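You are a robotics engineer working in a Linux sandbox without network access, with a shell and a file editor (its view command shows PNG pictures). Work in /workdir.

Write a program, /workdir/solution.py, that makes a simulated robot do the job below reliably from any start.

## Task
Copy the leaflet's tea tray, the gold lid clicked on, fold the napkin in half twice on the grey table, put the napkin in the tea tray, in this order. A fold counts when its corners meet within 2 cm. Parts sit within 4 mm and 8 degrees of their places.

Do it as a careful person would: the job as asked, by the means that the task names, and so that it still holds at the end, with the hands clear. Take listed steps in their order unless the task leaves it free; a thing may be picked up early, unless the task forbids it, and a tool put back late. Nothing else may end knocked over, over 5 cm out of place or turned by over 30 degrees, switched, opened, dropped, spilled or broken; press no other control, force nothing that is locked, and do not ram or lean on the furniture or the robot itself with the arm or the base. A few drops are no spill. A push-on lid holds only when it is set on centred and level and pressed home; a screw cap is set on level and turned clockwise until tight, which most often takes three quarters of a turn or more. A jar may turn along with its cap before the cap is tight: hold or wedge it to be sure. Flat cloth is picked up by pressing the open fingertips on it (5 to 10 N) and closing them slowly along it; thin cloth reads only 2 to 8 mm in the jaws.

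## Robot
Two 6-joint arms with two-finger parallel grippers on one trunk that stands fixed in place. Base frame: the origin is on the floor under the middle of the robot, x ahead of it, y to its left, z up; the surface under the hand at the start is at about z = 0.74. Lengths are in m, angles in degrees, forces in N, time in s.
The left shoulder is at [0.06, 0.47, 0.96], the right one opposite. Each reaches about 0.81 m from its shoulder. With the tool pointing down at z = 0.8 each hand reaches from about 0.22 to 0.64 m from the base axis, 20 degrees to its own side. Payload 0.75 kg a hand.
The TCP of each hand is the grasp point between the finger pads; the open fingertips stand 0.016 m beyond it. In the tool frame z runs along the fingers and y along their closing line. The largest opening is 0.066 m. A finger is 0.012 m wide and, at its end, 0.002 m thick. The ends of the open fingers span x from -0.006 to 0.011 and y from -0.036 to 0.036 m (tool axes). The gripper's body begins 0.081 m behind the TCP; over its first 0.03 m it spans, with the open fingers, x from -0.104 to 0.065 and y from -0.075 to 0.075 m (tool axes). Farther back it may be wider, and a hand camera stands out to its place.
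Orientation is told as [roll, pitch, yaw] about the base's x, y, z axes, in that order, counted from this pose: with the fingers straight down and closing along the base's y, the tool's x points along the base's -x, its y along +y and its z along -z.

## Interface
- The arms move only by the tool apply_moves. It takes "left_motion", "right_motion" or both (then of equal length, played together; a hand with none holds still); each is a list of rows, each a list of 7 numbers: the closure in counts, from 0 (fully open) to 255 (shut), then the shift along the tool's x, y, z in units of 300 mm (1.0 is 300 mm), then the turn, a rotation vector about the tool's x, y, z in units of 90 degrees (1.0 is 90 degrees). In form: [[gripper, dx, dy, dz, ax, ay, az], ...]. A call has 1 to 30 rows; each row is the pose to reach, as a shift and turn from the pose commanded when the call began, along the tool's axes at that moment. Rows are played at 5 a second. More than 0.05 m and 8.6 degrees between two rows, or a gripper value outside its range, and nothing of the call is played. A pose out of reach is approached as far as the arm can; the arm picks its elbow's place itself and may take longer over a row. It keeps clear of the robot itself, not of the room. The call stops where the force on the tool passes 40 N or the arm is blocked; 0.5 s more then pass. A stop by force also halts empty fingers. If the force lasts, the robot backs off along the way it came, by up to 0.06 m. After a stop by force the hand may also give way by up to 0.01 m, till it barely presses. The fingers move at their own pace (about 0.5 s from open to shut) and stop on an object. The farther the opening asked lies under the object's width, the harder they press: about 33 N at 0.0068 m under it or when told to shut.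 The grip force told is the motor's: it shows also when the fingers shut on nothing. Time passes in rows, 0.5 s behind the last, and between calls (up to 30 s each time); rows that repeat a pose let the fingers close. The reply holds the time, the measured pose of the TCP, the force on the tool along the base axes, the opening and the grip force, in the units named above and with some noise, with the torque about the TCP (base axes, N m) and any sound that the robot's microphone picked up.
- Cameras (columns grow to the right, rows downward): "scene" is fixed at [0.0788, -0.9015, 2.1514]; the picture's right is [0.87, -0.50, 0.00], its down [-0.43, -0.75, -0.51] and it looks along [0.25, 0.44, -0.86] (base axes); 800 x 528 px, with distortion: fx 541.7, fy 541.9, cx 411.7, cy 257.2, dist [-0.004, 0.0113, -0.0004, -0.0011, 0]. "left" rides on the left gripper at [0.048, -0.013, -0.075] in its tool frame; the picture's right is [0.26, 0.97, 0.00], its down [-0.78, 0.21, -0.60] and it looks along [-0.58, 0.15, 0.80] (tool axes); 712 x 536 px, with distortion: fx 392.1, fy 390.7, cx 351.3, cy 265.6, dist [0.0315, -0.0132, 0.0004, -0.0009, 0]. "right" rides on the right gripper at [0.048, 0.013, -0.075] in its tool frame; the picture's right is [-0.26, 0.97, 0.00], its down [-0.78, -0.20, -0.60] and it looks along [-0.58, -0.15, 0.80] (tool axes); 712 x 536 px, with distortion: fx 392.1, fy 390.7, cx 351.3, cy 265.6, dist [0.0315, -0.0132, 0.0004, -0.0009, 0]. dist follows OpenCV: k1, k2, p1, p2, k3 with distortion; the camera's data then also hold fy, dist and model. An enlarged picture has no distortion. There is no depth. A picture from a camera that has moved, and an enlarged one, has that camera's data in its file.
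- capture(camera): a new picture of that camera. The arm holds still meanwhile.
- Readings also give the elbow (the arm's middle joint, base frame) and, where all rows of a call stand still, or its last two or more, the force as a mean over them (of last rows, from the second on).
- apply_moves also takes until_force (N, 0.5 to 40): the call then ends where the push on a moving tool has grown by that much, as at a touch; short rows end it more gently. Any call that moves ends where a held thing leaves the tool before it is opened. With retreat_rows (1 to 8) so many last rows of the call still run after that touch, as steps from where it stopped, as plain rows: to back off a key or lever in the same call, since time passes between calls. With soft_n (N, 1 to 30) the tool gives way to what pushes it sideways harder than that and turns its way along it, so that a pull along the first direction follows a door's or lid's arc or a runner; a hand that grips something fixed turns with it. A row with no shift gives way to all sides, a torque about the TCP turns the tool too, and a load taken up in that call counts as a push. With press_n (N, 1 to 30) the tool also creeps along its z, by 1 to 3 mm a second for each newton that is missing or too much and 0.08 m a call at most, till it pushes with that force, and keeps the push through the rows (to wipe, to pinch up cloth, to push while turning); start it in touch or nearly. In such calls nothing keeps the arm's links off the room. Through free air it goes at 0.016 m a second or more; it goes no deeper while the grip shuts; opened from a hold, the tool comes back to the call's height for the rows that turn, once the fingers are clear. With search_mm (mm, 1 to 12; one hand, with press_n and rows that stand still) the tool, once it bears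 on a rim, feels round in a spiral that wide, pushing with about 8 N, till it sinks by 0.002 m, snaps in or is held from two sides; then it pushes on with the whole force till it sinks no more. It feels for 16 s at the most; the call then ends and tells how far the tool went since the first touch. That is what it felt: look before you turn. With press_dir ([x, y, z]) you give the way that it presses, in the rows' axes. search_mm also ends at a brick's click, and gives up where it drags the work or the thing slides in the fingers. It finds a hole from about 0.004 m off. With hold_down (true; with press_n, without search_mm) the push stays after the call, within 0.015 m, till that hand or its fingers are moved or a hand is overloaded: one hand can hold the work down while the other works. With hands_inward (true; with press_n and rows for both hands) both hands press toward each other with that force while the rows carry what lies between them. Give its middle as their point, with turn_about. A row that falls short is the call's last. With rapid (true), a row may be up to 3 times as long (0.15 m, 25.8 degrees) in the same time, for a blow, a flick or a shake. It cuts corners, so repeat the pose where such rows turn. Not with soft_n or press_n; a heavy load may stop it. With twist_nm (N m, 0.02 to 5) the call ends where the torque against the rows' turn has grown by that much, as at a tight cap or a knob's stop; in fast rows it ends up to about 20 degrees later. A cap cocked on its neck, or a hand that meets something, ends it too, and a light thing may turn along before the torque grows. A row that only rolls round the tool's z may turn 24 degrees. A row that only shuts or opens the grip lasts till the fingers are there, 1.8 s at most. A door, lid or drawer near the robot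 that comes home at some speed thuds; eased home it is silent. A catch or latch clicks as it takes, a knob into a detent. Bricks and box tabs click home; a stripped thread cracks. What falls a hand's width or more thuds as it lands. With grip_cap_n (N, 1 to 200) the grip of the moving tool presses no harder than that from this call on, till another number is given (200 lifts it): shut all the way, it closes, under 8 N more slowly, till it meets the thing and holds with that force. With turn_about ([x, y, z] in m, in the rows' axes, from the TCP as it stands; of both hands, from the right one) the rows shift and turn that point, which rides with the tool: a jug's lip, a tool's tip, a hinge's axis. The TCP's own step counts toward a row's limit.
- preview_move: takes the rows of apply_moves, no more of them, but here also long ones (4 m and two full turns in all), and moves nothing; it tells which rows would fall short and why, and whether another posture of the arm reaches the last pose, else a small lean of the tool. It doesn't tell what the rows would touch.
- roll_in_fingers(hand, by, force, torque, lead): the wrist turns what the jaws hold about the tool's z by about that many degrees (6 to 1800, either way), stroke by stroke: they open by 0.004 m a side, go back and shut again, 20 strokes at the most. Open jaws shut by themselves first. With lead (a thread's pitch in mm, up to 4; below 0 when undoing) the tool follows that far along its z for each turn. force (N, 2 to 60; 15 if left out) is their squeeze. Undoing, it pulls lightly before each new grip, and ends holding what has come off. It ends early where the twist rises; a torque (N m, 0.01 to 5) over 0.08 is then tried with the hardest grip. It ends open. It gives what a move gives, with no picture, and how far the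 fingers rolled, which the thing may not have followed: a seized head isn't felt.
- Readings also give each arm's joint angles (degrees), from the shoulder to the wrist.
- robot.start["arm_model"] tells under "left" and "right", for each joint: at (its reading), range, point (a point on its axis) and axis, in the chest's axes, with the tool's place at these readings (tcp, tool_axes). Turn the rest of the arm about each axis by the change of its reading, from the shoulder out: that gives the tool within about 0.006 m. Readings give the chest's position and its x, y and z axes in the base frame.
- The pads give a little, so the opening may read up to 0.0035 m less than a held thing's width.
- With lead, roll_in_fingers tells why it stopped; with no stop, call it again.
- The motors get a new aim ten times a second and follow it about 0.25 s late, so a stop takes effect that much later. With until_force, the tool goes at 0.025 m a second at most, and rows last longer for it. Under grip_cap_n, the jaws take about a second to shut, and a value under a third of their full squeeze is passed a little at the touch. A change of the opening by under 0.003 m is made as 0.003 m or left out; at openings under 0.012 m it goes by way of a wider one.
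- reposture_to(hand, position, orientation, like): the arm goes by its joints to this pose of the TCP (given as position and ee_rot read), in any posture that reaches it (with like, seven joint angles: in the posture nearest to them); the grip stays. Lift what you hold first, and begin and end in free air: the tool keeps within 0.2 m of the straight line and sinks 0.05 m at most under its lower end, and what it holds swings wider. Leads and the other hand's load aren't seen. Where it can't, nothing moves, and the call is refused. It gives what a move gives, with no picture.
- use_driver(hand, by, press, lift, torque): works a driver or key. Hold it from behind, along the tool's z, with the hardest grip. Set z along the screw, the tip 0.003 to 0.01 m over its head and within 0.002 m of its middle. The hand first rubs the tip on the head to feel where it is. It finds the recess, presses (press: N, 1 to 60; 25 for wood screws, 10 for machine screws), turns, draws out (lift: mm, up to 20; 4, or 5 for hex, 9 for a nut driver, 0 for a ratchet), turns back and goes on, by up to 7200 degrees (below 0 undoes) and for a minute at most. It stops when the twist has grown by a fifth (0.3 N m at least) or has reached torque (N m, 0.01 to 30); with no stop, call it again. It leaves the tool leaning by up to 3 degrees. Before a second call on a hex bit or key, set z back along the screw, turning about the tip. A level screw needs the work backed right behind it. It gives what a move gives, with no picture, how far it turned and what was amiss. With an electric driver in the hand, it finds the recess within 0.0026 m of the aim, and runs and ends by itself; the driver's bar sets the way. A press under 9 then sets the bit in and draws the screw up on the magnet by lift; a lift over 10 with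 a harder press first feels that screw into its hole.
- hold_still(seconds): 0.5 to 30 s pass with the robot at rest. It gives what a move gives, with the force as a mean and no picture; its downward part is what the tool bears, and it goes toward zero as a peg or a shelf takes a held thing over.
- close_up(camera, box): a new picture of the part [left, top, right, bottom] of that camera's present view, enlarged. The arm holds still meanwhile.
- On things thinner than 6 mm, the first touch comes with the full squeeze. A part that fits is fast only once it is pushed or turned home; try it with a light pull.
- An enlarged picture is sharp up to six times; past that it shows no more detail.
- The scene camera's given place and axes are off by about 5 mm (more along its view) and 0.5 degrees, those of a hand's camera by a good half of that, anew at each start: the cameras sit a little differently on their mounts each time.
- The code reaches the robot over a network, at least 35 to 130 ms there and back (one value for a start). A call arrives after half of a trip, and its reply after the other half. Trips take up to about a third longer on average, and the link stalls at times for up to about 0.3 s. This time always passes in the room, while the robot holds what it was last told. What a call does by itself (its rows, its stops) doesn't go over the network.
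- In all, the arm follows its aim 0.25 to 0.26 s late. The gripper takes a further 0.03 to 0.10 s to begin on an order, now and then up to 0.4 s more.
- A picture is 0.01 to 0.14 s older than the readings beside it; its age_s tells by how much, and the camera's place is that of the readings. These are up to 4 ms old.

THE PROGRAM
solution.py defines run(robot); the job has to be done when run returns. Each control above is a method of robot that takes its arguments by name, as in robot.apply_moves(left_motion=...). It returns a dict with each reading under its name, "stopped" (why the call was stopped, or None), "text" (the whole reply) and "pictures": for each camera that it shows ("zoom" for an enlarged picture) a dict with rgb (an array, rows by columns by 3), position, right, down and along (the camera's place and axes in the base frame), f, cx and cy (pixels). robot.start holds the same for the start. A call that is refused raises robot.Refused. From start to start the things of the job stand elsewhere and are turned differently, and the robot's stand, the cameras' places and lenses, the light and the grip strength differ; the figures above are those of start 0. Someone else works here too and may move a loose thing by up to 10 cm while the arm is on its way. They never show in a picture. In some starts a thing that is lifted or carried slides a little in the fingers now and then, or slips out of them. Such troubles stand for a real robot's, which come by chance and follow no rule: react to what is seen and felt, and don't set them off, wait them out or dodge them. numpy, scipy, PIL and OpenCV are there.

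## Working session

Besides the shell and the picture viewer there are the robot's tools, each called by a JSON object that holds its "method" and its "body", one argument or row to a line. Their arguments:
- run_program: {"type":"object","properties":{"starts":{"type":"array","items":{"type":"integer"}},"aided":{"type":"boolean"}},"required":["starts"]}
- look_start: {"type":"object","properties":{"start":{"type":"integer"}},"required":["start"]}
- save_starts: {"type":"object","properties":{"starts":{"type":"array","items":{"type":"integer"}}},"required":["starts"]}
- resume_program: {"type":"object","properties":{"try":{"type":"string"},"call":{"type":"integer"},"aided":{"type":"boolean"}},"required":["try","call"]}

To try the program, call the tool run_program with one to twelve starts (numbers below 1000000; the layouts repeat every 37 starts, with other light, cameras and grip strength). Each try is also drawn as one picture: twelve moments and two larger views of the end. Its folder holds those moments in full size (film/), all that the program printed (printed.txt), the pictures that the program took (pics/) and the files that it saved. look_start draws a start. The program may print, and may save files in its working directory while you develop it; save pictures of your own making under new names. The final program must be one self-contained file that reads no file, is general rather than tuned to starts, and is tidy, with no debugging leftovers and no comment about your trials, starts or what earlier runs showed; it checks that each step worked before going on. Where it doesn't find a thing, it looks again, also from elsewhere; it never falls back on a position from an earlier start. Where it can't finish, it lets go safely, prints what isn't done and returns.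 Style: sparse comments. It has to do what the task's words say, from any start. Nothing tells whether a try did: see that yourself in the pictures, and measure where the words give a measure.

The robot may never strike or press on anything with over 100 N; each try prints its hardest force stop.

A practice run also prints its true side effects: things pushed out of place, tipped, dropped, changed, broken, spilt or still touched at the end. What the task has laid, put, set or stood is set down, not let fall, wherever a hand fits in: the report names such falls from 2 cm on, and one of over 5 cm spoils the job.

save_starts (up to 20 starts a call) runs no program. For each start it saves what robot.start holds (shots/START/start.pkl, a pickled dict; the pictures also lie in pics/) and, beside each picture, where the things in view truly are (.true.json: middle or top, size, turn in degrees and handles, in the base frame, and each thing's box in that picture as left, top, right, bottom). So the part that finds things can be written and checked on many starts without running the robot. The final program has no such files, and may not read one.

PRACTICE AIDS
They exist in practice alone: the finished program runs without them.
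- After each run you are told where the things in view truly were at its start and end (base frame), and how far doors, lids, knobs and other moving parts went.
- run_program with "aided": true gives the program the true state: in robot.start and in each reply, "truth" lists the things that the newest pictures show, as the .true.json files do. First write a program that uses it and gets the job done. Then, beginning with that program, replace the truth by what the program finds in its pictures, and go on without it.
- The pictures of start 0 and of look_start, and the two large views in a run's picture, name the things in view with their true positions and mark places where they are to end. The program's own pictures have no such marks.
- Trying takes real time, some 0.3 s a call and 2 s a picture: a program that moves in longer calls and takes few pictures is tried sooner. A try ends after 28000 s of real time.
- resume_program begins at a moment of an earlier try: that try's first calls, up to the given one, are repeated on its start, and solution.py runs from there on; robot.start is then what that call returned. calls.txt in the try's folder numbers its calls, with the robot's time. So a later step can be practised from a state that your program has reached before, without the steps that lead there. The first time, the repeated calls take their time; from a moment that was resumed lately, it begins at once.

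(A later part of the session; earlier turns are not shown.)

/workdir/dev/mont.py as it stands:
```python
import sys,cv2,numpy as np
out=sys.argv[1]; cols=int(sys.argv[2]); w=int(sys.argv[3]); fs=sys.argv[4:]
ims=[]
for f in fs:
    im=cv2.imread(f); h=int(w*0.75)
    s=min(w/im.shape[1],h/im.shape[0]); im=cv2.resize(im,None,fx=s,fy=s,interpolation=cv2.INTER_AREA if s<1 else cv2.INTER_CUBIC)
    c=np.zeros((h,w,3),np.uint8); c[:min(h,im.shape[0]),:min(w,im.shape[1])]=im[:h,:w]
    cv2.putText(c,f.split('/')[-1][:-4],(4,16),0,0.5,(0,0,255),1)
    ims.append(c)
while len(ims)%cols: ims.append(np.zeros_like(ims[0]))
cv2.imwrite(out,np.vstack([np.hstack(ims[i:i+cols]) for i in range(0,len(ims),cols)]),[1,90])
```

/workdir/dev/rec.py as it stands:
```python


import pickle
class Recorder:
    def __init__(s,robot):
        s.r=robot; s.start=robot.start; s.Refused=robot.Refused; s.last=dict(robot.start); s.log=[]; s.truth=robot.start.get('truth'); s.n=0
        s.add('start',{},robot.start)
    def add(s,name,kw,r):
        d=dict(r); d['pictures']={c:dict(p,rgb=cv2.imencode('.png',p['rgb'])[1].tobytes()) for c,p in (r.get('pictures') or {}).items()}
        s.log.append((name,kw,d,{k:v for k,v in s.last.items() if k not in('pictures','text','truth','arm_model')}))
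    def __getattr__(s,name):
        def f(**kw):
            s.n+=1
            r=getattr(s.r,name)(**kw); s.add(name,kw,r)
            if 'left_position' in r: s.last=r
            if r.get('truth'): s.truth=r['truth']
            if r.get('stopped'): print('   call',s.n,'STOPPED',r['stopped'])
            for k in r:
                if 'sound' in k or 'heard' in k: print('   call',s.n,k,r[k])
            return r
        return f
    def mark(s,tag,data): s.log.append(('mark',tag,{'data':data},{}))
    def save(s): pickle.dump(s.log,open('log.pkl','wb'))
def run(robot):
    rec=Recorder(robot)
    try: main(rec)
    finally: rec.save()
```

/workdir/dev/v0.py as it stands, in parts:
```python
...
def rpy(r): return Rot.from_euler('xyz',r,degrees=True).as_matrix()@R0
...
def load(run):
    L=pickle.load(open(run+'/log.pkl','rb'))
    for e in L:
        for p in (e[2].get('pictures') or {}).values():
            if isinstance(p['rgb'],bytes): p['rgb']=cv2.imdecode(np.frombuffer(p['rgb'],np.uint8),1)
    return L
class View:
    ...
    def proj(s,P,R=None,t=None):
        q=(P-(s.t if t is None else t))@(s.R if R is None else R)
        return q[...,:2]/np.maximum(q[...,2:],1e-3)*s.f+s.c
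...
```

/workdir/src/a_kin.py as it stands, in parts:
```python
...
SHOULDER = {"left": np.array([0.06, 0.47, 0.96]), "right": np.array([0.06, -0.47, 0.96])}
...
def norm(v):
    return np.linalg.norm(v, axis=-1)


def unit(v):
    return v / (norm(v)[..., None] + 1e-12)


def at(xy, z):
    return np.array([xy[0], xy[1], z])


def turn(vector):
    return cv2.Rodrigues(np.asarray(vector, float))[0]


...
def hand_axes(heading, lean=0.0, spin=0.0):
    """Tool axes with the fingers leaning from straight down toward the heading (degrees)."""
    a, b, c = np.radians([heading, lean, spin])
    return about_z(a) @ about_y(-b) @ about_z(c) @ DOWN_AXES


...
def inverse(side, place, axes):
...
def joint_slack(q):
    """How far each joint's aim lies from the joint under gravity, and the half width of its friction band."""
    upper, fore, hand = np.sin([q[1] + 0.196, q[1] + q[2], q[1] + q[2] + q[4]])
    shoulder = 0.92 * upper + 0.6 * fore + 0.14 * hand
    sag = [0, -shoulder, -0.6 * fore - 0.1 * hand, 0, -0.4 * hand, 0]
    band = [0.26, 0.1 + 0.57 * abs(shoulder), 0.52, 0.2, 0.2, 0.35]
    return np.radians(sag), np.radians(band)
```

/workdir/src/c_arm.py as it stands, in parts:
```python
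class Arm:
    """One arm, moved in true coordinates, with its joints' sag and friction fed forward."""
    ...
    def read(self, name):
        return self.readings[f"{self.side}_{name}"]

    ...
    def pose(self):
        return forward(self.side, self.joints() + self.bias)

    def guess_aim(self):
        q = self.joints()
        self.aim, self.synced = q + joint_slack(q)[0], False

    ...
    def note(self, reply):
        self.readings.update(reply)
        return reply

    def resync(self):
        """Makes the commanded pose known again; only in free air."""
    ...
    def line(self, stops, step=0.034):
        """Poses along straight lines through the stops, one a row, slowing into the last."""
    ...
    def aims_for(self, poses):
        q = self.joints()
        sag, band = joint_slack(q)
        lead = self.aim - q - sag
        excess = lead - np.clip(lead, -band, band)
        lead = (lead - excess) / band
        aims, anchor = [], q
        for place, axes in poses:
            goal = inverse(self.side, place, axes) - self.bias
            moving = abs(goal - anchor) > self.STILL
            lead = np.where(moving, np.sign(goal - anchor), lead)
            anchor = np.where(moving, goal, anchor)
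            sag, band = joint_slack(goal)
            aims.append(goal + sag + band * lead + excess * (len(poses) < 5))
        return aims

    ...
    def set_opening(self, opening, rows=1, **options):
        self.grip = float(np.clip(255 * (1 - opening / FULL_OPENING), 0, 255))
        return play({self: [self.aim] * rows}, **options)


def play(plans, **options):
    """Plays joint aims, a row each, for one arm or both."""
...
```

{"method": "run_program", "body": {
  "starts": [16,27],
  "aided": true
}}

```text
start 16: the program ran to its end; ended at 103 s after 94 calls; force stops 0; side effects: none; picture: runs/007_start16/film.png
truly, at the start (base frame, m): small tea cup middle [0.307, 0.38, 0.767], turned -22.0 degrees; small tea cup middle [0.323, 0.23, 0.767], turned -64.0 degrees; honey pot middle [0.636, 0.319, 0.777], turned 143.0 degrees; honey pot lid middle [0.441, 0.389, 0.754], turned 112.0 degrees; tea caddy middle [0.475, 0.15, 0.773], turned -110.0 degrees; tea strainer middle [0.645, 0.187, 0.754], turned 139.0 degrees; caddy lid middle [0.349, 0.123, 0.748], turned -102.0 degrees; napkin middle [0.499, -0.122, 0.74], its own corners [[0.338, 0.07, 0.741], [0.312, -0.272, 0.741], [0.651, -0.306, 0.744], [0.678, 0.037, 0.741]], 100% lying open; grey table top [0.585, -0.14, 0.74], turned -90.0 degrees; tea tray top [0.396, -0.485, 0.746], turned -90.0 degrees
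truly, at the end (base frame, m): small tea cup middle [0.307, 0.38, 0.767], turned -22.0 degrees; small tea cup middle [0.323, 0.23, 0.767], turned -64.0 degrees; honey pot middle [0.636, 0.319, 0.777], turned 143.0 degrees; honey pot lid middle [0.441, 0.389, 0.754], turned 112.0 degrees; tea caddy middle [0.475, 0.15, 0.773], turned -110.0 degrees; tea strainer middle [0.645, 0.187, 0.754], turned 139.0 degrees; caddy lid middle [0.349, 0.123, 0.748], turned -102.0 degrees; napkin middle [0.499, -0.122, 0.74], its own corners [[0.338, 0.07, 0.741], [0.312, -0.272, 0.741], [0.651, -0.306, 0.744], [0.678, 0.037, 0.741]], 100% lying open; grey table top [0.585, -0.14, 0.74], turned -90.0 degrees; tea tray top [0.396, -0.485, 0.746], turned -90.0 degrees; tea tray middle [0.44, -0.485, 0.749], turned -90.0 degrees; tea tray leaflet middle [0.735, -0.496, 0.873], turned -88.0 degrees
big [0.7 0.7 0.5]
[-0.2 -0.4  0.2][-0.6  0.6 -1.6][1.2 0.5 1.1][ 0.  -0.3  0.2] [-0.1 -0.3  0.3]
   down[-0.9  0.4 -0.8][-2.   0.1 -3.3][-0.8 -0.4 -2.8]
[-0.1 -0.6  0.3][-0.8  0.6 -0.9][-0.3  0.8  0.2][-0.3  0.4 -0.7] [ 0.2  0.2 -0. ]
[ 0.  -0.1  0.8][ 0.8 -1.   0.2][ 0.2 -0.5 -0.3][-0.6  1.   1. ] [-0.4  0.1  0. ]
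   down[-0.4  0.5 -0.9][ 0.2 -0.4 -1.7][-1.8  0.8 -2.6]
[ 0.5 -1.1  0.4][ 0.1  0.1 -0.4] [ 0.  -0.   0.1]
[0.  0.5 0.2][-0.3 -0.8  0. ][ 0.9 -0.5  0.5][-0.7  0.4 -1.7] [-0.2  0.3  0. ]
   down[ 0.   1.2 -1.6][-0.2 -1.2 -1.7][-0.4  0.1 -0.9]
big [0.2 0.1 0.3]
[-0.5  0.  -1.2][0.3 0.4 0.3][ 0.8 -0.7 -1. ][-0.9  0.5  0.7] [ 0.1  0.1 -0.1]
   down[-0.3 -0.5 -1.6][-0.4 -0.5 -1.8][-0.2 -0.4 -1.3]
[-1.   1.  -0.5][-1.4  0.7 -0.6][ 1.5 -0.3  0.2][ 0.4  0.5 -0.9] [-0.3 -0.2  0. ]
[-1.2  0.1  0.8][1.9 0.2 0.5][-0.3 -0.6 -0.9][-0.2  1.3  2.8] [ 0.2  0.1 -0.1]
   down[ 0.2 -0.4 -1.2][-0.5 -0.7 -2.8][-0.7 -0.2 -1.5]
[-0.9  0.3 -0.6][-1.8  0.6 -0.8][ 1.3 -0.   0.9][ 0.8 -1.1 -0.9] [-0.1 -0.1  0.2]
[-0.9  0.2  0. ][ 0.7 -0.1 -0.1][-0.5 -0.2 -0.7][-0.3  0.2  0.3] [-0.1  0.1 -0.1]
   down[ 0.4 -1.2 -0.5][-0.2  0.4 -1.2][ 0.2 -0.7 -1.1]
big [-0.2  0.6  0.1]
[0.4 0.2 0.5][-0.7 -0.3 -0.4][2.1 0.5 2.3][-1.1  0.5  0.2] [-0.1  0.3  0.3]
   down[-0.7 -0.7 -3. ][-0.5  0.2 -0.7][-1.   0.1 -0.8]
[0.2 0.2 0.6][0.2 0.9 0.3][-1.4 -0.6 -0. ][1.2 0.3 0.5] [ 0.  -0.4 -0. ]
[ 0.1  0.4 -0.1][ 0.1 -0.1  0.1] [ 0.1 -0.  -0. ]
   down[-0.5 -0.3 -2.8][-0.4  0.3 -0.5][-1.4 -1.1 -3.7]
[0.9 1.2 3.2][ 0.4 -0.5  0.9][ 0.1 -0.3 -0.4][-0.1  0.8 -0.7] [-0.2  0.   0.1]
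[0.2 1.3 1.8][0.  0.  0.2] [-0.3  0.1 -0.1]
   down[-0.6  0.3 -0.7][-0.1 -0.2 -1. ][ 0.1  0.6 -1.6]

start 27: the program ran to its end; ended at 104 s after 94 calls; force stops 0; side effects: none; picture: runs/007_start27/film.png
truly, at the start (base frame, m): small tea cup middle [0.281, 0.363, 0.767], turned -31.0 degrees; small tea cup middle [0.378, 0.328, 0.767], turned -71.0 degrees; honey pot middle [0.581, 0.41, 0.777], turned -79.0 degrees; honey pot lid middle [0.476, 0.296, 0.754], turned 55.0 degrees; tea caddy middle [0.488, 0.188, 0.773], turned -20.0 degrees; tea strainer middle [0.643, 0.254, 0.754], turned 22.0 degrees; caddy lid middle [0.314, 0.2, 0.748], turned 159.0 degrees; napkin middle [0.474, -0.066, 0.74], its own corners [[0.319, 0.131, 0.741], [0.282, -0.21, 0.741], [0.62, -0.255, 0.741], [0.658, 0.087, 0.741]], 100% lying open; grey table top [0.585, -0.09, 0.74], turned -90.0 degrees; tea tray top [0.396, -0.435, 0.746], turned -90.0 degrees; tea tray middle [0.44, -0.435, 0.749], turned -90.0 degrees
truly, at the end (base frame, m): small tea cup middle [0.281, 0.363, 0.767], turned -31.0 degrees; small tea cup middle [0.378, 0.328, 0.767], turned -71.0 degrees; honey pot middle [0.581, 0.41, 0.777], turned -79.0 degrees; honey pot lid middle [0.476, 0.296, 0.754], turned 55.0 degrees; tea caddy middle [0.488, 0.188, 0.773], turned -20.0 degrees; tea strainer middle [0.643, 0.254, 0.754], turned 22.0 degrees; caddy lid middle [0.314, 0.2, 0.748], turned 159.0 degrees; napkin middle [0.474, -0.066, 0.74], its own corners [[0.319, 0.131, 0.741], [0.282, -0.21, 0.741], [0.62, -0.255, 0.741], [0.658, 0.087, 0.741]], 100% lying open; grey table top [0.585, -0.09, 0.74], turned -90.0 degrees; tea tray top [0.396, -0.435, 0.746],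 turned -90.0 degrees; tea tray middle [0.44, -0.435, 0.749], turned -90.0 degrees; tea tray leaflet middle [0.773, -0.449, 0.873], turned -85.0 degrees
big [-2.3 -1.6 -0.3]
[ 1.9  0.1 -0.1][1.4 0.6 0.1][ 0.8 -0.2 -0.6][-1.7 -0.1  0.5] [ 0.   0.1 -0.1]
   down[ 0.2 -0.6 -0.5][ 0.1 -0.1 -1.8][-0.8 -0.1 -1.3]
[ 1.2 -0.6  1.2][-0.2  1.9 -0. ][-1.2  1.3 -0.2][ 0.4 -0.7 -0.6] [-0.3  0.1  0.2]
[-1.  -0.4 -0.8][ 1.9 -0.8  0.5][1.8 0.  1.9][-1.3  0.2 -2. ] [0.  0.4 0. ]
   down[-0.3  0.5 -0.6][ 0.8  0.7 -0.8][-1.  -0.4 -2.6]
[-0.4 -0.1 -0.7][ 0.6  0.  -1. ][ 0.3 -0.1 -0.2] [-0.  -0.1 -0.1]
[0.3 0.2 1.1][ 0.   0.2 -0.1] [-0.   0.  -0.1]
   down[ 0.3  0.5 -0.5][ 0.1 -0.6 -1.7][-0.6 -0.2 -1.7]
big [-0.6  1.4 -0.3]
[-0.1  1.2 -0. ][ 1.5 -0.1 -0. ][1.1 1.  0.3][-1.1 -1.3  0.6] [-0.5  0.   0.1]
   down[ 0.  -1.2 -0.6][ 0.8 -0.1 -0.9][-1.2 -0.4 -2. ]
[1.2 1.1 2.8][-0.6  0.3  0.5][-1.8 -0.5 -0.2][ 1.1  0.7 -0.5] [ 0.1 -0.2 -0. ]
[-0.2 -0.8 -0.4][ 0.6 -0.3 -0.7][0.6 0.9 0.1][-0.8  0.3  1.3] [ 0.1 -0.2 -0.2]
   down[-0.2 -1.3 -2. ][-0.4  1.2 -2.9][-0.3 -0.1 -1.1]
[1.6 0.5 0.7][-0.4  0.9  0.3][-0.5 -0.9  0.2][ 0.7 -0.9 -0.2] [-0.1 -0.2 -0.2]
[-0.  -0.1  0.1] [-0.3  0.1  0. ]
   down[ 0.7  0.5 -0.1][ 0.6 -0.  -1.3][-0.7 -0.4 -1.3]
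big [-1.2 -0.9  0.4]
[ 0.7  0.5 -1.4][-0.   0.7  0.1][ 0.4 -0.6  0.7][-0.9 -1.2 -3. ] [-0.2  0.2 -0.3]
   down[-0.2  0.8 -0.3][-0.1  0.6 -0. ][-0.8 -0.7 -3.3]
[ 0.5 -0.2  1.7][-0.5  0.6 -0. ][ 0.3 -0.8  0.1][0.8 0.6 0.2] [-0.  -0.1 -0.3]
[-0.8  1.   1.1][ 1.7 -1.1  0.6][ 1.1 -1.  -0.7][-1.4  0.2 -0.6] [-0.2  0.3  0.1]
   down[ 0.5 -0.1  0.3][-0.1 -0.7 -1.4][-1.6  0.  -4.1]
[3.1 0.6 4.2][-0.3 -1.4 -1.4][-0.7 -1.1 -1.4][ 0.3 -0.2 -1.4] [-0.1  0.1 -0.1]
[0.6 0.4 2.7][1.2 1.2 0.5][-1.2 -0.2  0.2][-0.8 -0.5 -0.1] [-0.2  0.2 -0.2]
   down[ 0.1 -1.  -1.3][-1.2 -0.2 -1.2][-2.5 -0.7 -3.2]
```

```bash
cd /workdir; cat > dev/fr3.py <<'E'
import sys; sys.path.insert(0,'dev'); sys.path.insert(0,'src')
from v0 import load,rpy
from a_kin import *
np.set_printoptions(precision=3,suppress=True,linewidth=220)
D=[]
for run in sys.argv[1:]:
    h='right'
    for e in load(run):
        if e[0]=='reposture_to': cmd=(np.array(e[1]['position']),rpy(e[1]['orientation']))
        if e[0]=='apply_moves':
            rows=e[1]['right_motion']; r=rows[-1]
            cmd=(cmd[0]+cmd[1]@np.array(r[1:4])*.3,cmd[1]@turn(np.array(r[4:])*np.pi/2))
            q0=inverse(h,np.array(e[3][h+'_position']),rpy(e[3][h+'_ee_rot'])); q1=inverse(h,np.array(e[2][h+'_position']),rpy(e[2][h+'_ee_rot'])); qc=inverse(h,*cmd)
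            s,b=joint_slack(q1)
            D.append((len(rows),np.degrees(q1-q0),np.degrees(qc-s-q0),np.degrees(qc-s-q1),np.degrees(b)))
n=np.array([d[0] for d in D]); dq,e0,e1,b=(np.array([d[i] for d in D]) for i in (1,2,3,4))
for j in range(6):
    print('joint',j,'band',b[:,j].mean())
    x=abs(e0[:,j])-b[:,j]; sg=np.sign(e0[:,j])
    for lo,hi in ((-1,-.2),(-.2,-.1),(-.1,-.03),(-.03,.03),(.03,.08),(.08,.15),(.15,.4),(.4,1),(1,3),(3,100)):
        m=(x>lo)&(x<=hi)
        if m.sum()>2: print('   want',lo,hi,'n',m.sum(),'rows %.1f'%n[m].mean(),'moved %.3f sd %.3f'%((dq[m,j]*sg[m]).mean(),(dq[m,j]*sg[m]).std()),'over %.3f sd %.3f'%((dq[m,j]*sg[m]-x[m]).mean(),(dq[m,j]*sg[m]-x[m]).std()))
E
python3 dev/fr3.py runs/007_start16 runs/007_start27;  python3 dev/mont.py dev/m.jpg 4 400 runs/007_start16/pics/*zoom.png runs/007_start27/pics/*zoom.png
```

```text
joint 0 band 0.25999999999999995
   want -0.2 -0.1 n 3 rows 2.7 moved 0.007 sd 0.023 over 0.126 sd 0.031
   want -0.1 -0.03 n 9 rows 1.9 moved 0.042 sd 0.057 over 0.092 sd 0.053
   want -0.03 0.03 n 32 rows 2.1 moved 0.040 sd 0.043 over 0.037 sd 0.044
   want 0.03 0.08 n 40 rows 2.6 moved 0.058 sd 0.069 over 0.006 sd 0.070
   want 0.08 0.15 n 37 rows 2.5 moved 0.120 sd 0.086 over 0.003 sd 0.081
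   want 0.15 0.4 n 44 rows 1.8 moved 0.194 sd 0.103 over -0.039 sd 0.083
   want 0.4 1 n 8 rows 3.0 moved 0.544 sd 0.162 over 0.012 sd 0.092
   want 1 3 n 7 rows 4.6 moved 1.156 sd 0.128 over -0.033 sd 0.113
   want 3 100 n 6 rows 13.7 moved 43.265 sd 5.640 over 0.035 sd 0.072
joint 1 band 0.8094411350754895
   want -0.1 -0.03 n 3 rows 1.0 moved 0.095 sd 0.083 over 0.135 sd 0.080
   want -0.03 0.03 n 11 rows 1.0 moved 0.071 sd 0.069 over 0.072 sd 0.065
   want 0.03 0.08 n 14 rows 1.0 moved 0.077 sd 0.105 over 0.024 sd 0.103
   want 0.08 0.15 n 19 rows 1.0 moved 0.116 sd 0.084 over -0.000 sd 0.082
   want 0.15 0.4 n 31 rows 1.2 moved 0.214 sd 0.147 over -0.035 sd 0.151
   want 0.4 1 n 61 rows 3.2 moved 0.777 sd 0.234 over 0.065 sd 0.159
   want 1 3 n 33 rows 3.9 moved 1.952 sd 0.725 over 0.025 sd 0.166
   want 3 100 n 12 rows 7.8 moved 7.170 sd 5.744 over 0.037 sd 0.165
joint 2 band 0.5199999999999999
   want -0.2 -0.1 n 3 rows 1.0 moved 0.106 sd 0.125 over 0.261 sd 0.113
   want 0.03 0.08 n 5 rows 1.0 moved 0.141 sd 0.118 over 0.081 sd 0.111
   want 0.08 0.15 n 13 rows 1.2 moved 0.199 sd 0.148 over 0.085 sd 0.146
   want 0.15 0.4 n 43 rows 1.3 moved 0.302 sd 0.215 over 0.041 sd 0.228
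   want 0.4 1 n 45 rows 2.7 moved 0.582 sd 0.299 over -0.033 sd 0.267
   want 1 3 n 60 rows 3.6 moved 1.639 sd 0.656 over -0.039 sd 0.282
   want 3 100 n 11 rows 6.2 moved 7.819 sd 3.510 over 0.128 sd 0.296
joint 3 band 0.19999999999999998
   want -0.2 -0.1 n 6 rows 4.8 moved 0.027 sd 0.125 over 0.165 sd 0.119
   want -0.1 -0.03 n 17 rows 2.5 moved 0.076 sd 0.103 over 0.133 sd 0.098
   want -0.03 0.03 n 17 rows 3.1 moved 0.085 sd 0.134 over 0.086 sd 0.130
   want 0.03 0.08 n 9 rows 3.3 moved 0.182 sd 0.105 over 0.129 sd 0.110
   want 0.08 0.15 n 61 rows 2.9 moved 0.143 sd 0.125 over 0.032 sd 0.121
   want 0.15 0.4 n 67 rows 2.2 moved 0.303 sd 0.159 over 0.064 sd 0.148
   want 0.4 1 n 9 rows 2.8 moved 0.448 sd 0.188 over -0.023 sd 0.161
joint 4 band 0.19999999999999998
   want -0.2 -0.1 n 7 rows 1.0 moved 0.031 sd 0.112 over 0.185 sd 0.110
   want -0.1 -0.03 n 5 rows 1.0 moved 0.054 sd 0.086 over 0.131 sd 0.095
   want 0.03 0.08 n 6 rows 1.0 moved 0.319 sd 0.155 over 0.251 sd 0.155
   want 0.08 0.15 n 13 rows 1.0 moved 0.266 sd 0.186 over 0.159 sd 0.188
   want 0.15 0.4 n 39 rows 1.8 moved 0.340 sd 0.202 over 0.058 sd 0.192
   want 0.4 1 n 21 rows 1.6 moved 0.612 sd 0.279 over 0.017 sd 0.199
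   want 1 3 n 67 rows 3.3 moved 1.726 sd 0.557 over -0.005 sd 0.252
   want 3 100 n 26 rows 5.8 moved 6.400 sd 4.301 over 0.199 sd 0.233
joint 5 band 0.35000000000000003
   want -1 -0.2 n 65 rows 2.6 moved 0.024 sd 0.084 over 0.304 sd 0.079
   want -0.2 -0.1 n 18 rows 2.1 moved 0.071 sd 0.089 over 0.223 sd 0.081
   want -0.1 -0.03 n 16 rows 2.2 moved 0.107 sd 0.105 over 0.165 sd 0.113
   want -0.03 0.03 n 5 rows 2.2 moved 0.122 sd 0.086 over 0.129 sd 0.091
   want 0.03 0.08 n 7 rows 1.9 moved 0.200 sd 0.150 over 0.145 sd 0.146
   want 0.08 0.15 n 6 rows 2.7 moved 0.282 sd 0.051 over 0.169 sd 0.032
   want 0.15 0.4 n 31 rows 1.8 moved 0.344 sd 0.214 over 0.053 sd 0.195
   want 0.4 1 n 28 rows 2.5 moved 0.608 sd 0.267 over 0.033 sd 0.191
   want 1 3 n 6 rows 8.2 moved 1.381 sd 0.194 over 0.063 sd 0.240
   want 3 100 n 4 rows 13.0 moved 55.231 sd 10.016 over -0.108 sd 0.102[ WARN:0@0.006] global loadsave.cpp:275 findDecoder imread_('runs/007_start16/pics/*zoom.png'): can't open/read file: check file path/integrity
Traceback (most recent call last):
  File "/workdir/dev/mont.py", line 6, in <module>
    s=min(w/im.shape[1],h/im.shape[0]); im=cv2.resize(im,None,fx=s,fy=s,interpolation=cv2.INTER_AREA if s<1 else cv2.INTER_CUBIC)
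            ^^^^^^^^
AttributeError: 'NoneType' object has no attribute 'shape'
```

View /workdir/dev/m.jpg

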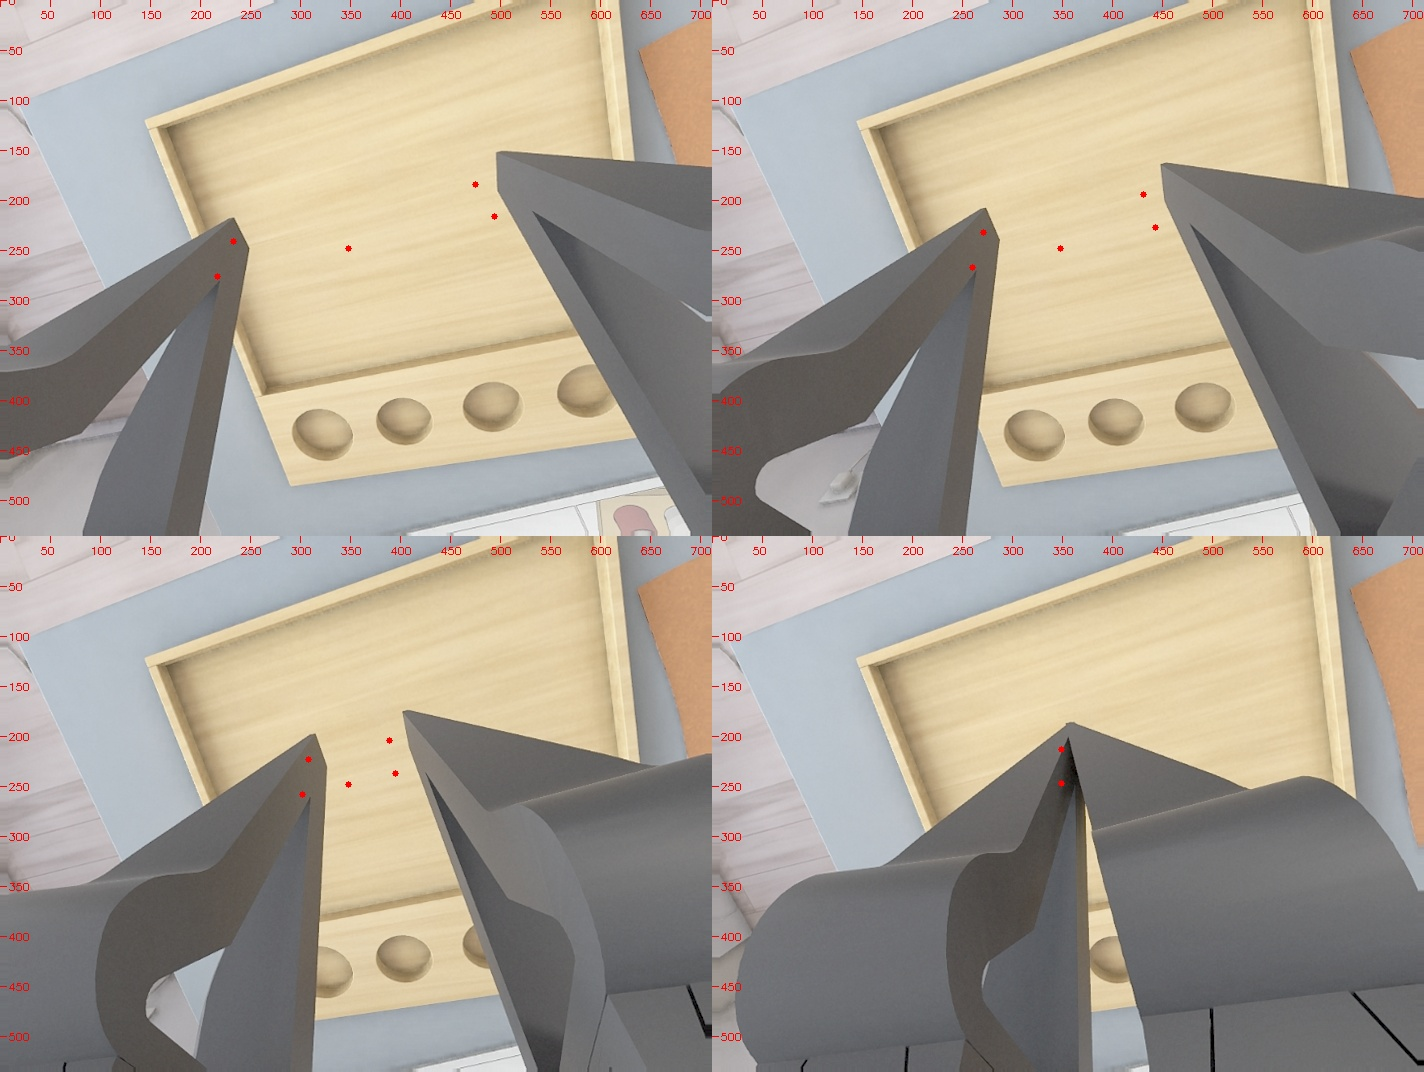

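```bash
cd /workdir; python3 - <<'E'
s=open('src/c_arm.py').read()
s=s.replace("""        lead = (lead - excess) / band
        aims, anchor""","""        lead = np.zeros(6)
        aims, anchor""")
open('src/c_arm.py','w').write(s)
E
cat > dev/util.py <<'E'

def truth(robot,name): return [t for t in robot.truth if t['name']==name]
def zoom_at(robot,P,half):
    p=robot.start['pictures']['scene']; q=np.array([p['right'],p['down'],p['along']])@(np.array(P)-p['position'])
    c=q[:2]/q[2]*p['f']+[p['cx'],p['cy']]; h=max(half/q[2]*p['f'],44)
    c=np.clip(c,[1.5*h,h],[800-1.5*h,528-h])
    return robot.close_up(camera='scene',box=[int(c[0]-1.5*h),int(c[1]-h),int(c[0]+1.5*h),int(c[1]+h)])
def say(A,tag): print(tag,A.side,np.round(A.pose()[0],4),'open',A.read('opening'),'F',A.read('wrist_force'),'gf',A.read('finger_force'))
def nap(robot,tag):
    t=truth(robot,'napkin')
    if t: print(tag,t[0]['own_corners'],t[0]['lies_open'],t[0]['top_z'])
E
cat > dev/t_cl.py <<'E'
def together(moves,step=.034,**o):
    P={A:A.line(stops,step) for A,stops in moves.items()}; n=max(map(len,P.values()))
    return play({A:A.aims_for([p[min(len(p)-1,int(round((i+1)*len(p)/n))-1 if i or len(p)==n else 0)] for i in range(n)]) for A,p in P.items()},**o)
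def pinch(arms,opening):
    g0=255*(1-opening/.066)
    gs=[g0]*5+list(np.linspace(g0,255,10))+[255]*2
    r=arms[0].note(arms[0].robot.apply_moves(**{A.side+'_motion':[[float(g),0,0,0,0,0,0] for g in gs] for A in arms},press_n=7))
    print(r['text'] if r['stopped'] else [ (k,v) for k,v in r.items() if not k.startswith(('left_','right_','chest','text','truth'))])
    for A in arms: A.grip=255; A.guess_aim(); say(A,'pinched')
def main(robot):
    for t in robot.truth:
        if t['name'] not in('napkin','tea tray','tea tray leaflet','grey table') and robot.start['pictures']['scene']['position'][2]<1.3: zoom_at(robot,t['centre'],.04)
    rd=dict(robot.start); R=Arm(robot,rd,'right'); L=Arm(robot,rd,'left'); R.resync(); L.resync()
    c=np.array(truth(robot,'napkin')[0]['corners'])[:,:2]; m=c.mean(0)
    near=c[c[:,0]<m[0]]; far=c[c[:,0]>m[0]]; nr,nl=near[np.argsort(near[:,1])]; fr,fl=far[np.argsort(far[:,1])]
    u=unit(fr+fl-nr-nl); v=np.array([-u[1],u[0]]); hd=np.degrees(np.arctan2(u[1],u[0]))
    op=.04; a,b=.02,.03
    G={R:nr+a*u+b*v,L:nl+a*u-b*v}; T={R:fr-a*u+b*v,L:fl-a*u-b*v}; ax=hand_axes(hd)
    for A in G: A.grip=255*(1-op/.066)
    together({A:[(at(G[A],.9),ax),(at(G[A],.77),ax)] for A in G})
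    robot.capture(camera='right')
    for A in G: pinch([A],op)
    robot.capture(camera='right'); zoom_at(robot,at(m,.76),.25); nap(robot,'pinched')
    together({A:[(at(G[A]+.01*u,.80),ax)] for A in G},step=.015)
    robot.capture(camera='right'); zoom_at(robot,at(m,.76),.25); nap(robot,'lifted')
    def axes(A,s):
        d=T[A]-SHOULDER[A.side][:2]; h=np.degrees(np.arctan2(d[1],d[0]))
        return hand_axes(h,40*s,hd-h)
    def pt(A,s): return at(G[A]+(T[A]-G[A])*s,.765+.11*np.sin(np.pi*s)**.7)
    together({A:[(pt(A,s),axes(A,s)) for s in (.15,.3,.5)] for A in G},step=.02)
    robot.capture(camera='right'); zoom_at(robot,at(m,.76),.25); nap(robot,'half')
    together({A:[(pt(A,s),axes(A,s)) for s in (.7,.85,1)] for A in G},step=.02)
    robot.capture(camera='right'); zoom_at(robot,at(m,.76),.25); nap(robot,'laid')
    for A in G: say(A,'laid'); A.set_opening(.03,3)
    together({A:[(at(T[A]-.02*u,.83),axes(A,1)),(at(SHOULDER[A.side][:2]*[0,.7]+[.35,0],.98),hand_axes(-np.sign(SHOULDER[A.side][1])*45))] for A in G})
    robot.capture(camera='right'); zoom_at(robot,at(m,.76),.25); nap(robot,'released')
E
cat src/a_kin.py src/c_arm.py dev/rec.py dev/util.py dev/t_cl.py > solution.py
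```

```text
(no output)
```

{"method": "run_program", "body": {
  "starts": [1,27],
  "aided": true
}}

```text
start 1: the program ran to its end; ended at 30 s after 22 calls; force stops 0; side effects: none; picture: runs/008_start1/film.png
truly, at the start (base frame, m): small tea cup middle [0.45, 0.443, 0.767], turned 89.0 degrees; small tea cup middle [0.293, 0.442, 0.767], turned -104.0 degrees; honey pot middle [0.683, 0.26, 0.777], turned -140.0 degrees; honey pot lid middle [0.335, 0.311, 0.754], turned 45.0 degrees; tea caddy middle [0.466, 0.29, 0.773], turned -171.0 degrees; tea strainer middle [0.65, 0.438, 0.754], turned -165.0 degrees; caddy lid middle [0.455, 0.526, 0.748], turned -155.0 degrees; napkin middle [0.441, 0.017, 0.74], its own corners [[0.267, 0.197, 0.741], [0.265, -0.146, 0.741], [0.606, -0.156, 0.741], [0.609, 0.188, 0.741]], 100% lying open; grey table top [0.535, 0.01, 0.74], turned -90.0 degrees; tea tray top [0.346, -0.335, 0.746], turned -90.0 degrees; tea tray middle [0.39, -0.335, 0.749], turned -90.0 degrees
truly, at the end (base frame, m): small tea cup middle [0.45, 0.443, 0.767], turned 89.0 degrees; small tea cup middle [0.293, 0.442, 0.767], turned -104.0 degrees; honey pot middle [0.683, 0.26, 0.777], turned -140.0 degrees; honey pot lid middle [0.335, 0.311, 0.754], turned 45.0 degrees; tea caddy middle [0.466, 0.29, 0.773], turned -171.0 degrees; tea strainer middle [0.65, 0.438, 0.754], turned -165.0 degrees; caddy lid middle [0.455, 0.526, 0.748], turned -155.0 degrees; napkin middle [0.449, 0.014, 0.74], its own corners [[0.281, 0.189, 0.741], [0.276, -0.15, 0.741], [0.614, -0.151, 0.741], [0.613, 0.185, 0.741]], 100% lying open; grey table top [0.535, 0.01, 0.74], turned -90.0 degrees; tea tray top [0.346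, -0.335, 0.746], turned -90.0 degrees; tea tray middle [0.39, -0.335, 0.749], turned -90.0 degrees; tea tray leaflet middle [0.739, -0.223, 0.873], turned -95.0 degrees
[('stopped', None), ('time', 10.2), ("right joints allow a turn about the tool's z of", [110.0, -230.0]), ('pictures', {})]
pinched right [ 0.2871 -0.117   0.7573] open 0.0 F [-1.2, -1.6, 10.4] gf 18.4
[('stopped', None), ('time', 14.6), ("left joints allow a turn about the tool's z of", [220.0, -120.0]), ('pictures', {})]
pinched left [0.285  0.1666 0.7555] open 0.0 F [-1.1, 1.2, 7.0] gf 17.9
pinched [[0.272, 0.174, 0.74], [0.268, -0.127, 0.741], [0.604, -0.156, 0.741], [0.607, 0.188, 0.741]] 1.0 0.761
lifted [[0.272, 0.188, 0.741], [0.267, -0.142, 0.741], [0.604, -0.156, 0.741], [0.608, 0.188, 0.741]] 1.0 0.746
half [[0.272, 0.188, 0.741], [0.267, -0.142, 0.741], [0.604, -0.156, 0.741], [0.608, 0.188, 0.741]] 1.0 0.746
laid [[0.273, 0.192, 0.741], [0.27, -0.147, 0.741], [0.609, -0.154, 0.741], [0.611, 0.187, 0.741]] 1.0 0.744
laid right [ 0.5853 -0.1269  0.7557] open 0.0 F [-4.1, -2.0, 3.4] gf 18.5
laid left [0.5854 0.1598 0.7558] open 0.0 F [-4.6, 1.5, 2.4] gf 18.5
released [[0.281, 0.189, 0.741], [0.276, -0.15, 0.741], [0.614, -0.151, 0.741], [0.613, 0.185, 0.741]] 1.0 0.744

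start 27: the program ran to its end; ended at 31 s after 29 calls; force stops 0; side effects: none; picture: runs/008_start27/film.png
truly, at the start (base frame, m): small tea cup middle [0.281, 0.363, 0.767], turned -31.0 degrees; small tea cup middle [0.378, 0.328, 0.767], turned -71.0 degrees; honey pot middle [0.581, 0.41, 0.777], turned -79.0 degrees; honey pot lid middle [0.476, 0.296, 0.754], turned 55.0 degrees; tea caddy middle [0.488, 0.188, 0.773], turned -20.0 degrees; tea strainer middle [0.643, 0.254, 0.754], turned 22.0 degrees; caddy lid middle [0.314, 0.2, 0.748], turned 159.0 degrees; napkin middle [0.474, -0.066, 0.74], its own corners [[0.319, 0.131, 0.741], [0.282, -0.21, 0.741], [0.62, -0.255, 0.741], [0.658, 0.087, 0.741]], 100% lying open; grey table top [0.585, -0.09, 0.74], turned -90.0 degrees; tea tray top [0.396, -0.435, 0.746], turned -90.0 degrees; tea tray middle [0.44, -0.435, 0.749], turned -90.0 degrees
truly, at the end (base frame, m): small tea cup middle [0.281, 0.363, 0.767], turned -31.0 degrees; small tea cup middle [0.378, 0.328, 0.767], turned -71.0 degrees; honey pot middle [0.581, 0.41, 0.777], turned -79.0 degrees; honey pot lid middle [0.476, 0.296, 0.754], turned 55.0 degrees; tea caddy middle [0.488, 0.188, 0.773], turned -20.0 degrees; tea strainer middle [0.643, 0.254, 0.754], turned 22.0 degrees; caddy lid middle [0.314, 0.2, 0.748], turned 159.0 degrees; napkin middle [0.489, -0.066, 0.74], its own corners [[0.332, 0.123, 0.741], [0.306, -0.217, 0.741], [0.639, -0.249, 0.741], [0.665, 0.084, 0.741]], 100% lying open; grey table top [0.585, -0.09, 0.74], turned -90.0 degrees; tea tray top [0.396, -0.435, 0.746], turned -90.0 degrees; tea tray middle [0.44, -0.435, 0.749], turned -90.0 degrees
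[('stopped', None), ('time', 9.8), ("right joints allow a turn about the tool's z of", [110.0, -230.0]), ('pictures', {})]
pinched right [ 0.307  -0.1846  0.756 ] open 0.0 F [-1.0, -1.8, 7.4] gf 24.8
[('stopped', None), ('time', 15.5), ("left joints allow a turn about the tool's z of", [220.0, -130.0]), ('pictures', {})]
pinched left [0.3332 0.0965 0.7577] open 0.0 F [-0.8, 1.7, 8.7] gf 26.0
pinched [[0.317, 0.109, 0.74], [0.289, -0.19, 0.741], [0.619, -0.255, 0.741], [0.657, 0.087, 0.741]] 1.0 0.762
lifted [[0.321, 0.123, 0.741], [0.286, -0.206, 0.741], [0.619, -0.255, 0.741], [0.657, 0.087, 0.741]] 1.0 0.747
half [[0.321, 0.123, 0.741], [0.286, -0.206, 0.741], [0.619, -0.255, 0.741], [0.657, 0.087, 0.741]] 1.0 0.747
laid [[0.33, 0.127, 0.741], [0.293, -0.211, 0.741], [0.628, -0.253, 0.741], [0.667, 0.081, 0.741]] 1.0 0.743
laid right [ 0.6032 -0.2253  0.7608] open 0.0 F [-5.9, -1.9, 5.6] gf 25.6
laid left [0.6326 0.0588 0.7564] open 0.0 F [-1.3, 0.3, 3.2] gf 25.7
released [[0.332, 0.123, 0.741], [0.306, -0.217, 0.741], [0.639, -0.249, 0.741], [0.665, 0.084, 0.741]] 1.0 0.744
```

```bash
cd /workdir; ls runs/008_start1/pics/*.png | tr '\n' ' '; python3 dev/mont.py dev/m1.jpg 3 500 $(ls runs/008_start1/pics/*.png | tail -n +4 | head -5) ; python3 dev/mont.py dev/m2.jpg 4 400 $(ls runs/008_start27/pics/*zoom.png | head -8)
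```

```text
runs/008_start1/pics/000_left.png runs/008_start1/pics/000_right.png runs/008_start1/pics/000_scene.png runs/008_start1/pics/004_right.png runs/008_start1/pics/008_right.png runs/008_start1/pics/009_zoom.png runs/008_start1/pics/012_right.png runs/008_start1/pics/013_zoom.png runs/008_start1/pics/015_right.png runs/008_start1/pics/016_zoom.png runs/008_start1/pics/019_right.png runs/008_start1/pics/020_zoom.png runs/008_start1/pics/025_right.png runs/008_start1/pics/026_zoom.png 
```

View /workdir/dev/m1.jpg

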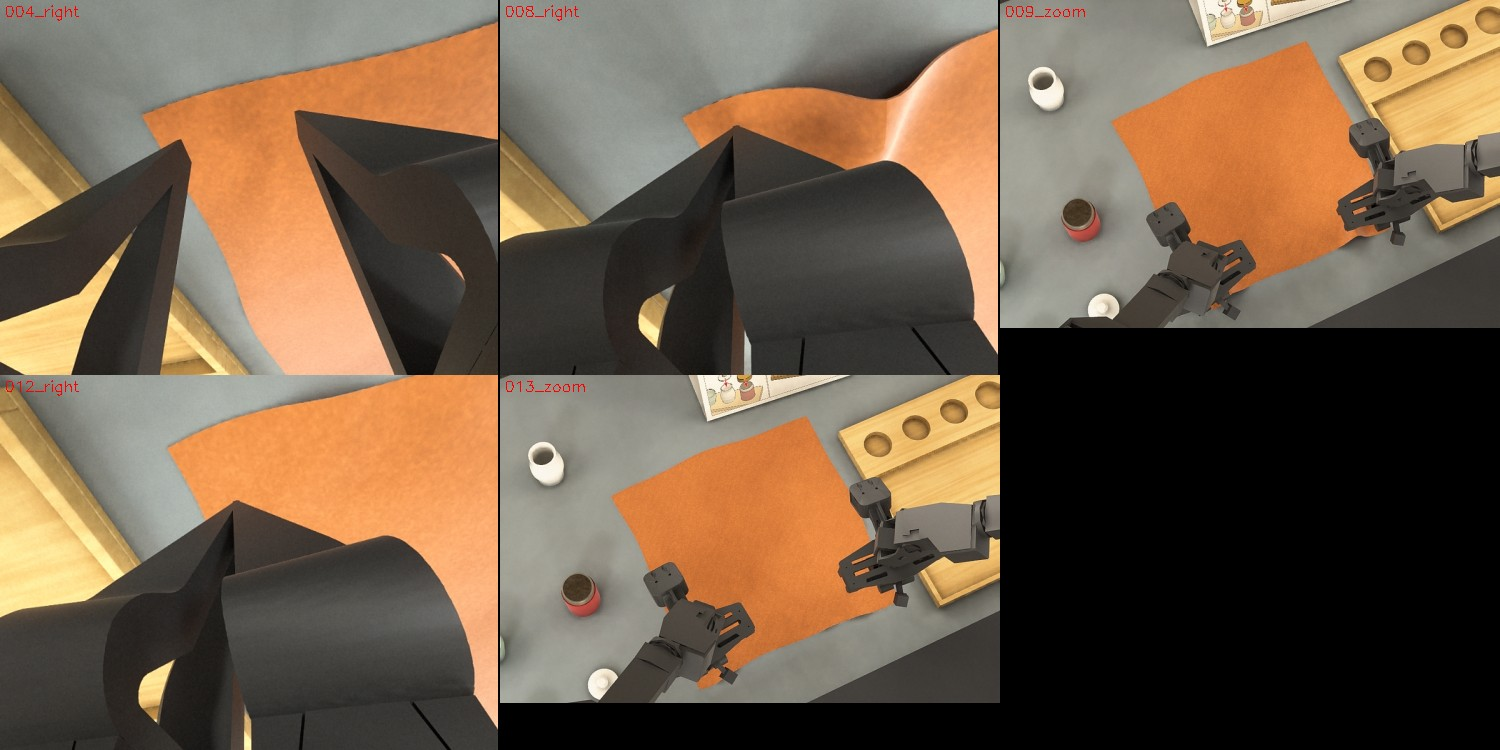

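View /workdir/dev/m2.jpg

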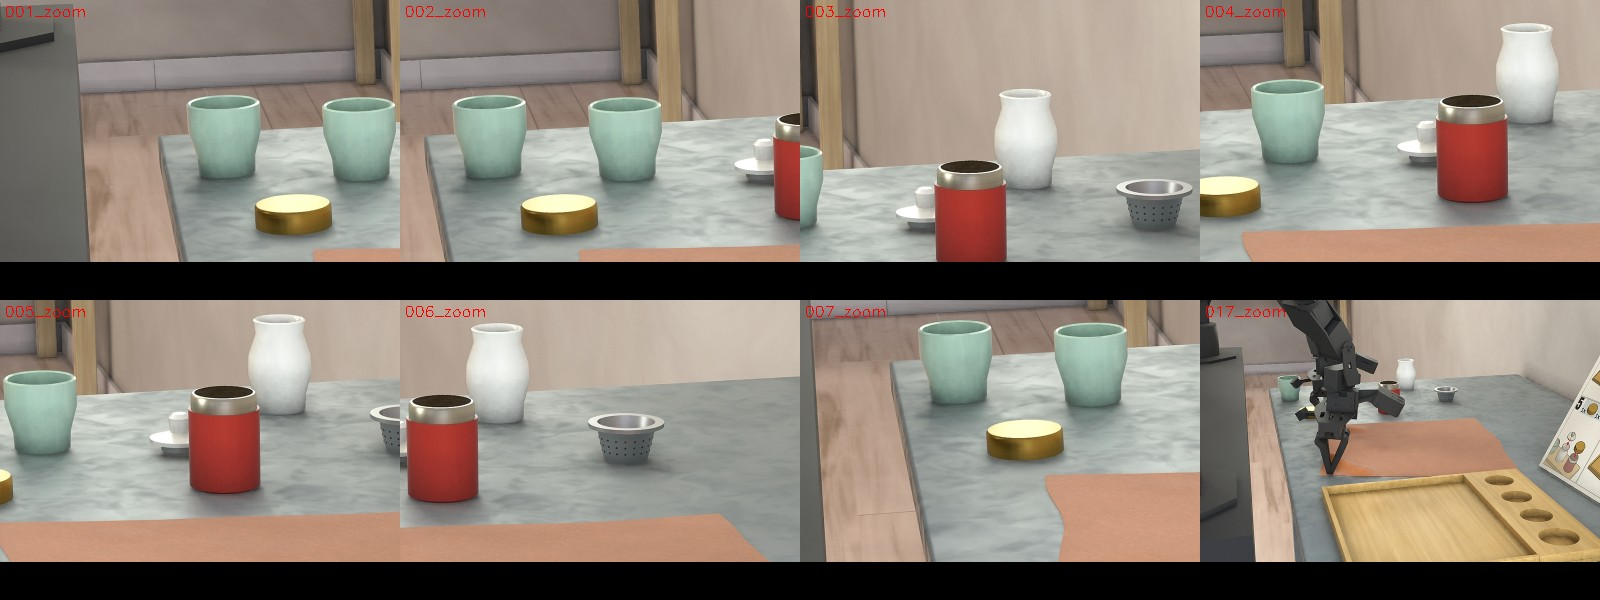

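```bash
cd /workdir; cat > dev/prof.py <<'E'
import sys; sys.path.insert(0,'dev')
from v0 import *
L=load('runs/008_start27'); Z=[View(e[2]['pictures']['zoom']) for e in L if e[0]=='close_up']
T=[t for t in L[0][2]['truth'] if t['name'] not in('napkin','tea tray','tea tray leaflet','grey table')]
ims=[]
off={}
for t,v in zip(T,Z):
    c=np.array([*t['centre'][:2],.74]); d=c-v.t; el=np.degrees(np.arctan2(-d[2],np.hypot(*d[:2]))); u=np.cross(d,[0,0,1]); u/=np.linalg.norm(u)
    if t['name']=='honey pot lid': v=Z[2]
    x,z=np.meshgrid((np.arange(480)-240)/6000,(560-np.arange(660))/6000)
    im=cv2.remap(v.rgb,*np.moveaxis(v.proj(c+x[...,None]*u+z[...,None]*[0,0,1]).astype(np.float32),2,0),cv2.INTER_CUBIC)[:,:,::-1].copy()
    g=im.copy()
    for k in range(0,480,60): cv2.line(g,(k,0),(k,660),(255,0,0))
    for k in range(20,660,60): cv2.line(g,(0,k),(480,k),(255,0,0)); cv2.putText(im,str((560-k)//6),(0,k),0,.4,(0,0,0))
    ims.append(cv2.addWeighted(im,.75,g,.25,0)); print(t['name'],el)
cv2.imwrite('dev/m3.jpg',np.vstack([np.hstack([ims[0],ims[2],ims[4]]),np.hstack([ims[3],ims[5],ims[6]])[280:]]))
E
python3 dev/prof.py
```

```text
small tea cup 13.420772226085207
small tea cup 13.632815134043646
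honey pot 12.727997064651863
honey pot lid 13.770879998223664
tea caddy 14.702571950591976
tea strainer 13.777441240313603
caddy lid 14.838175014767916
```

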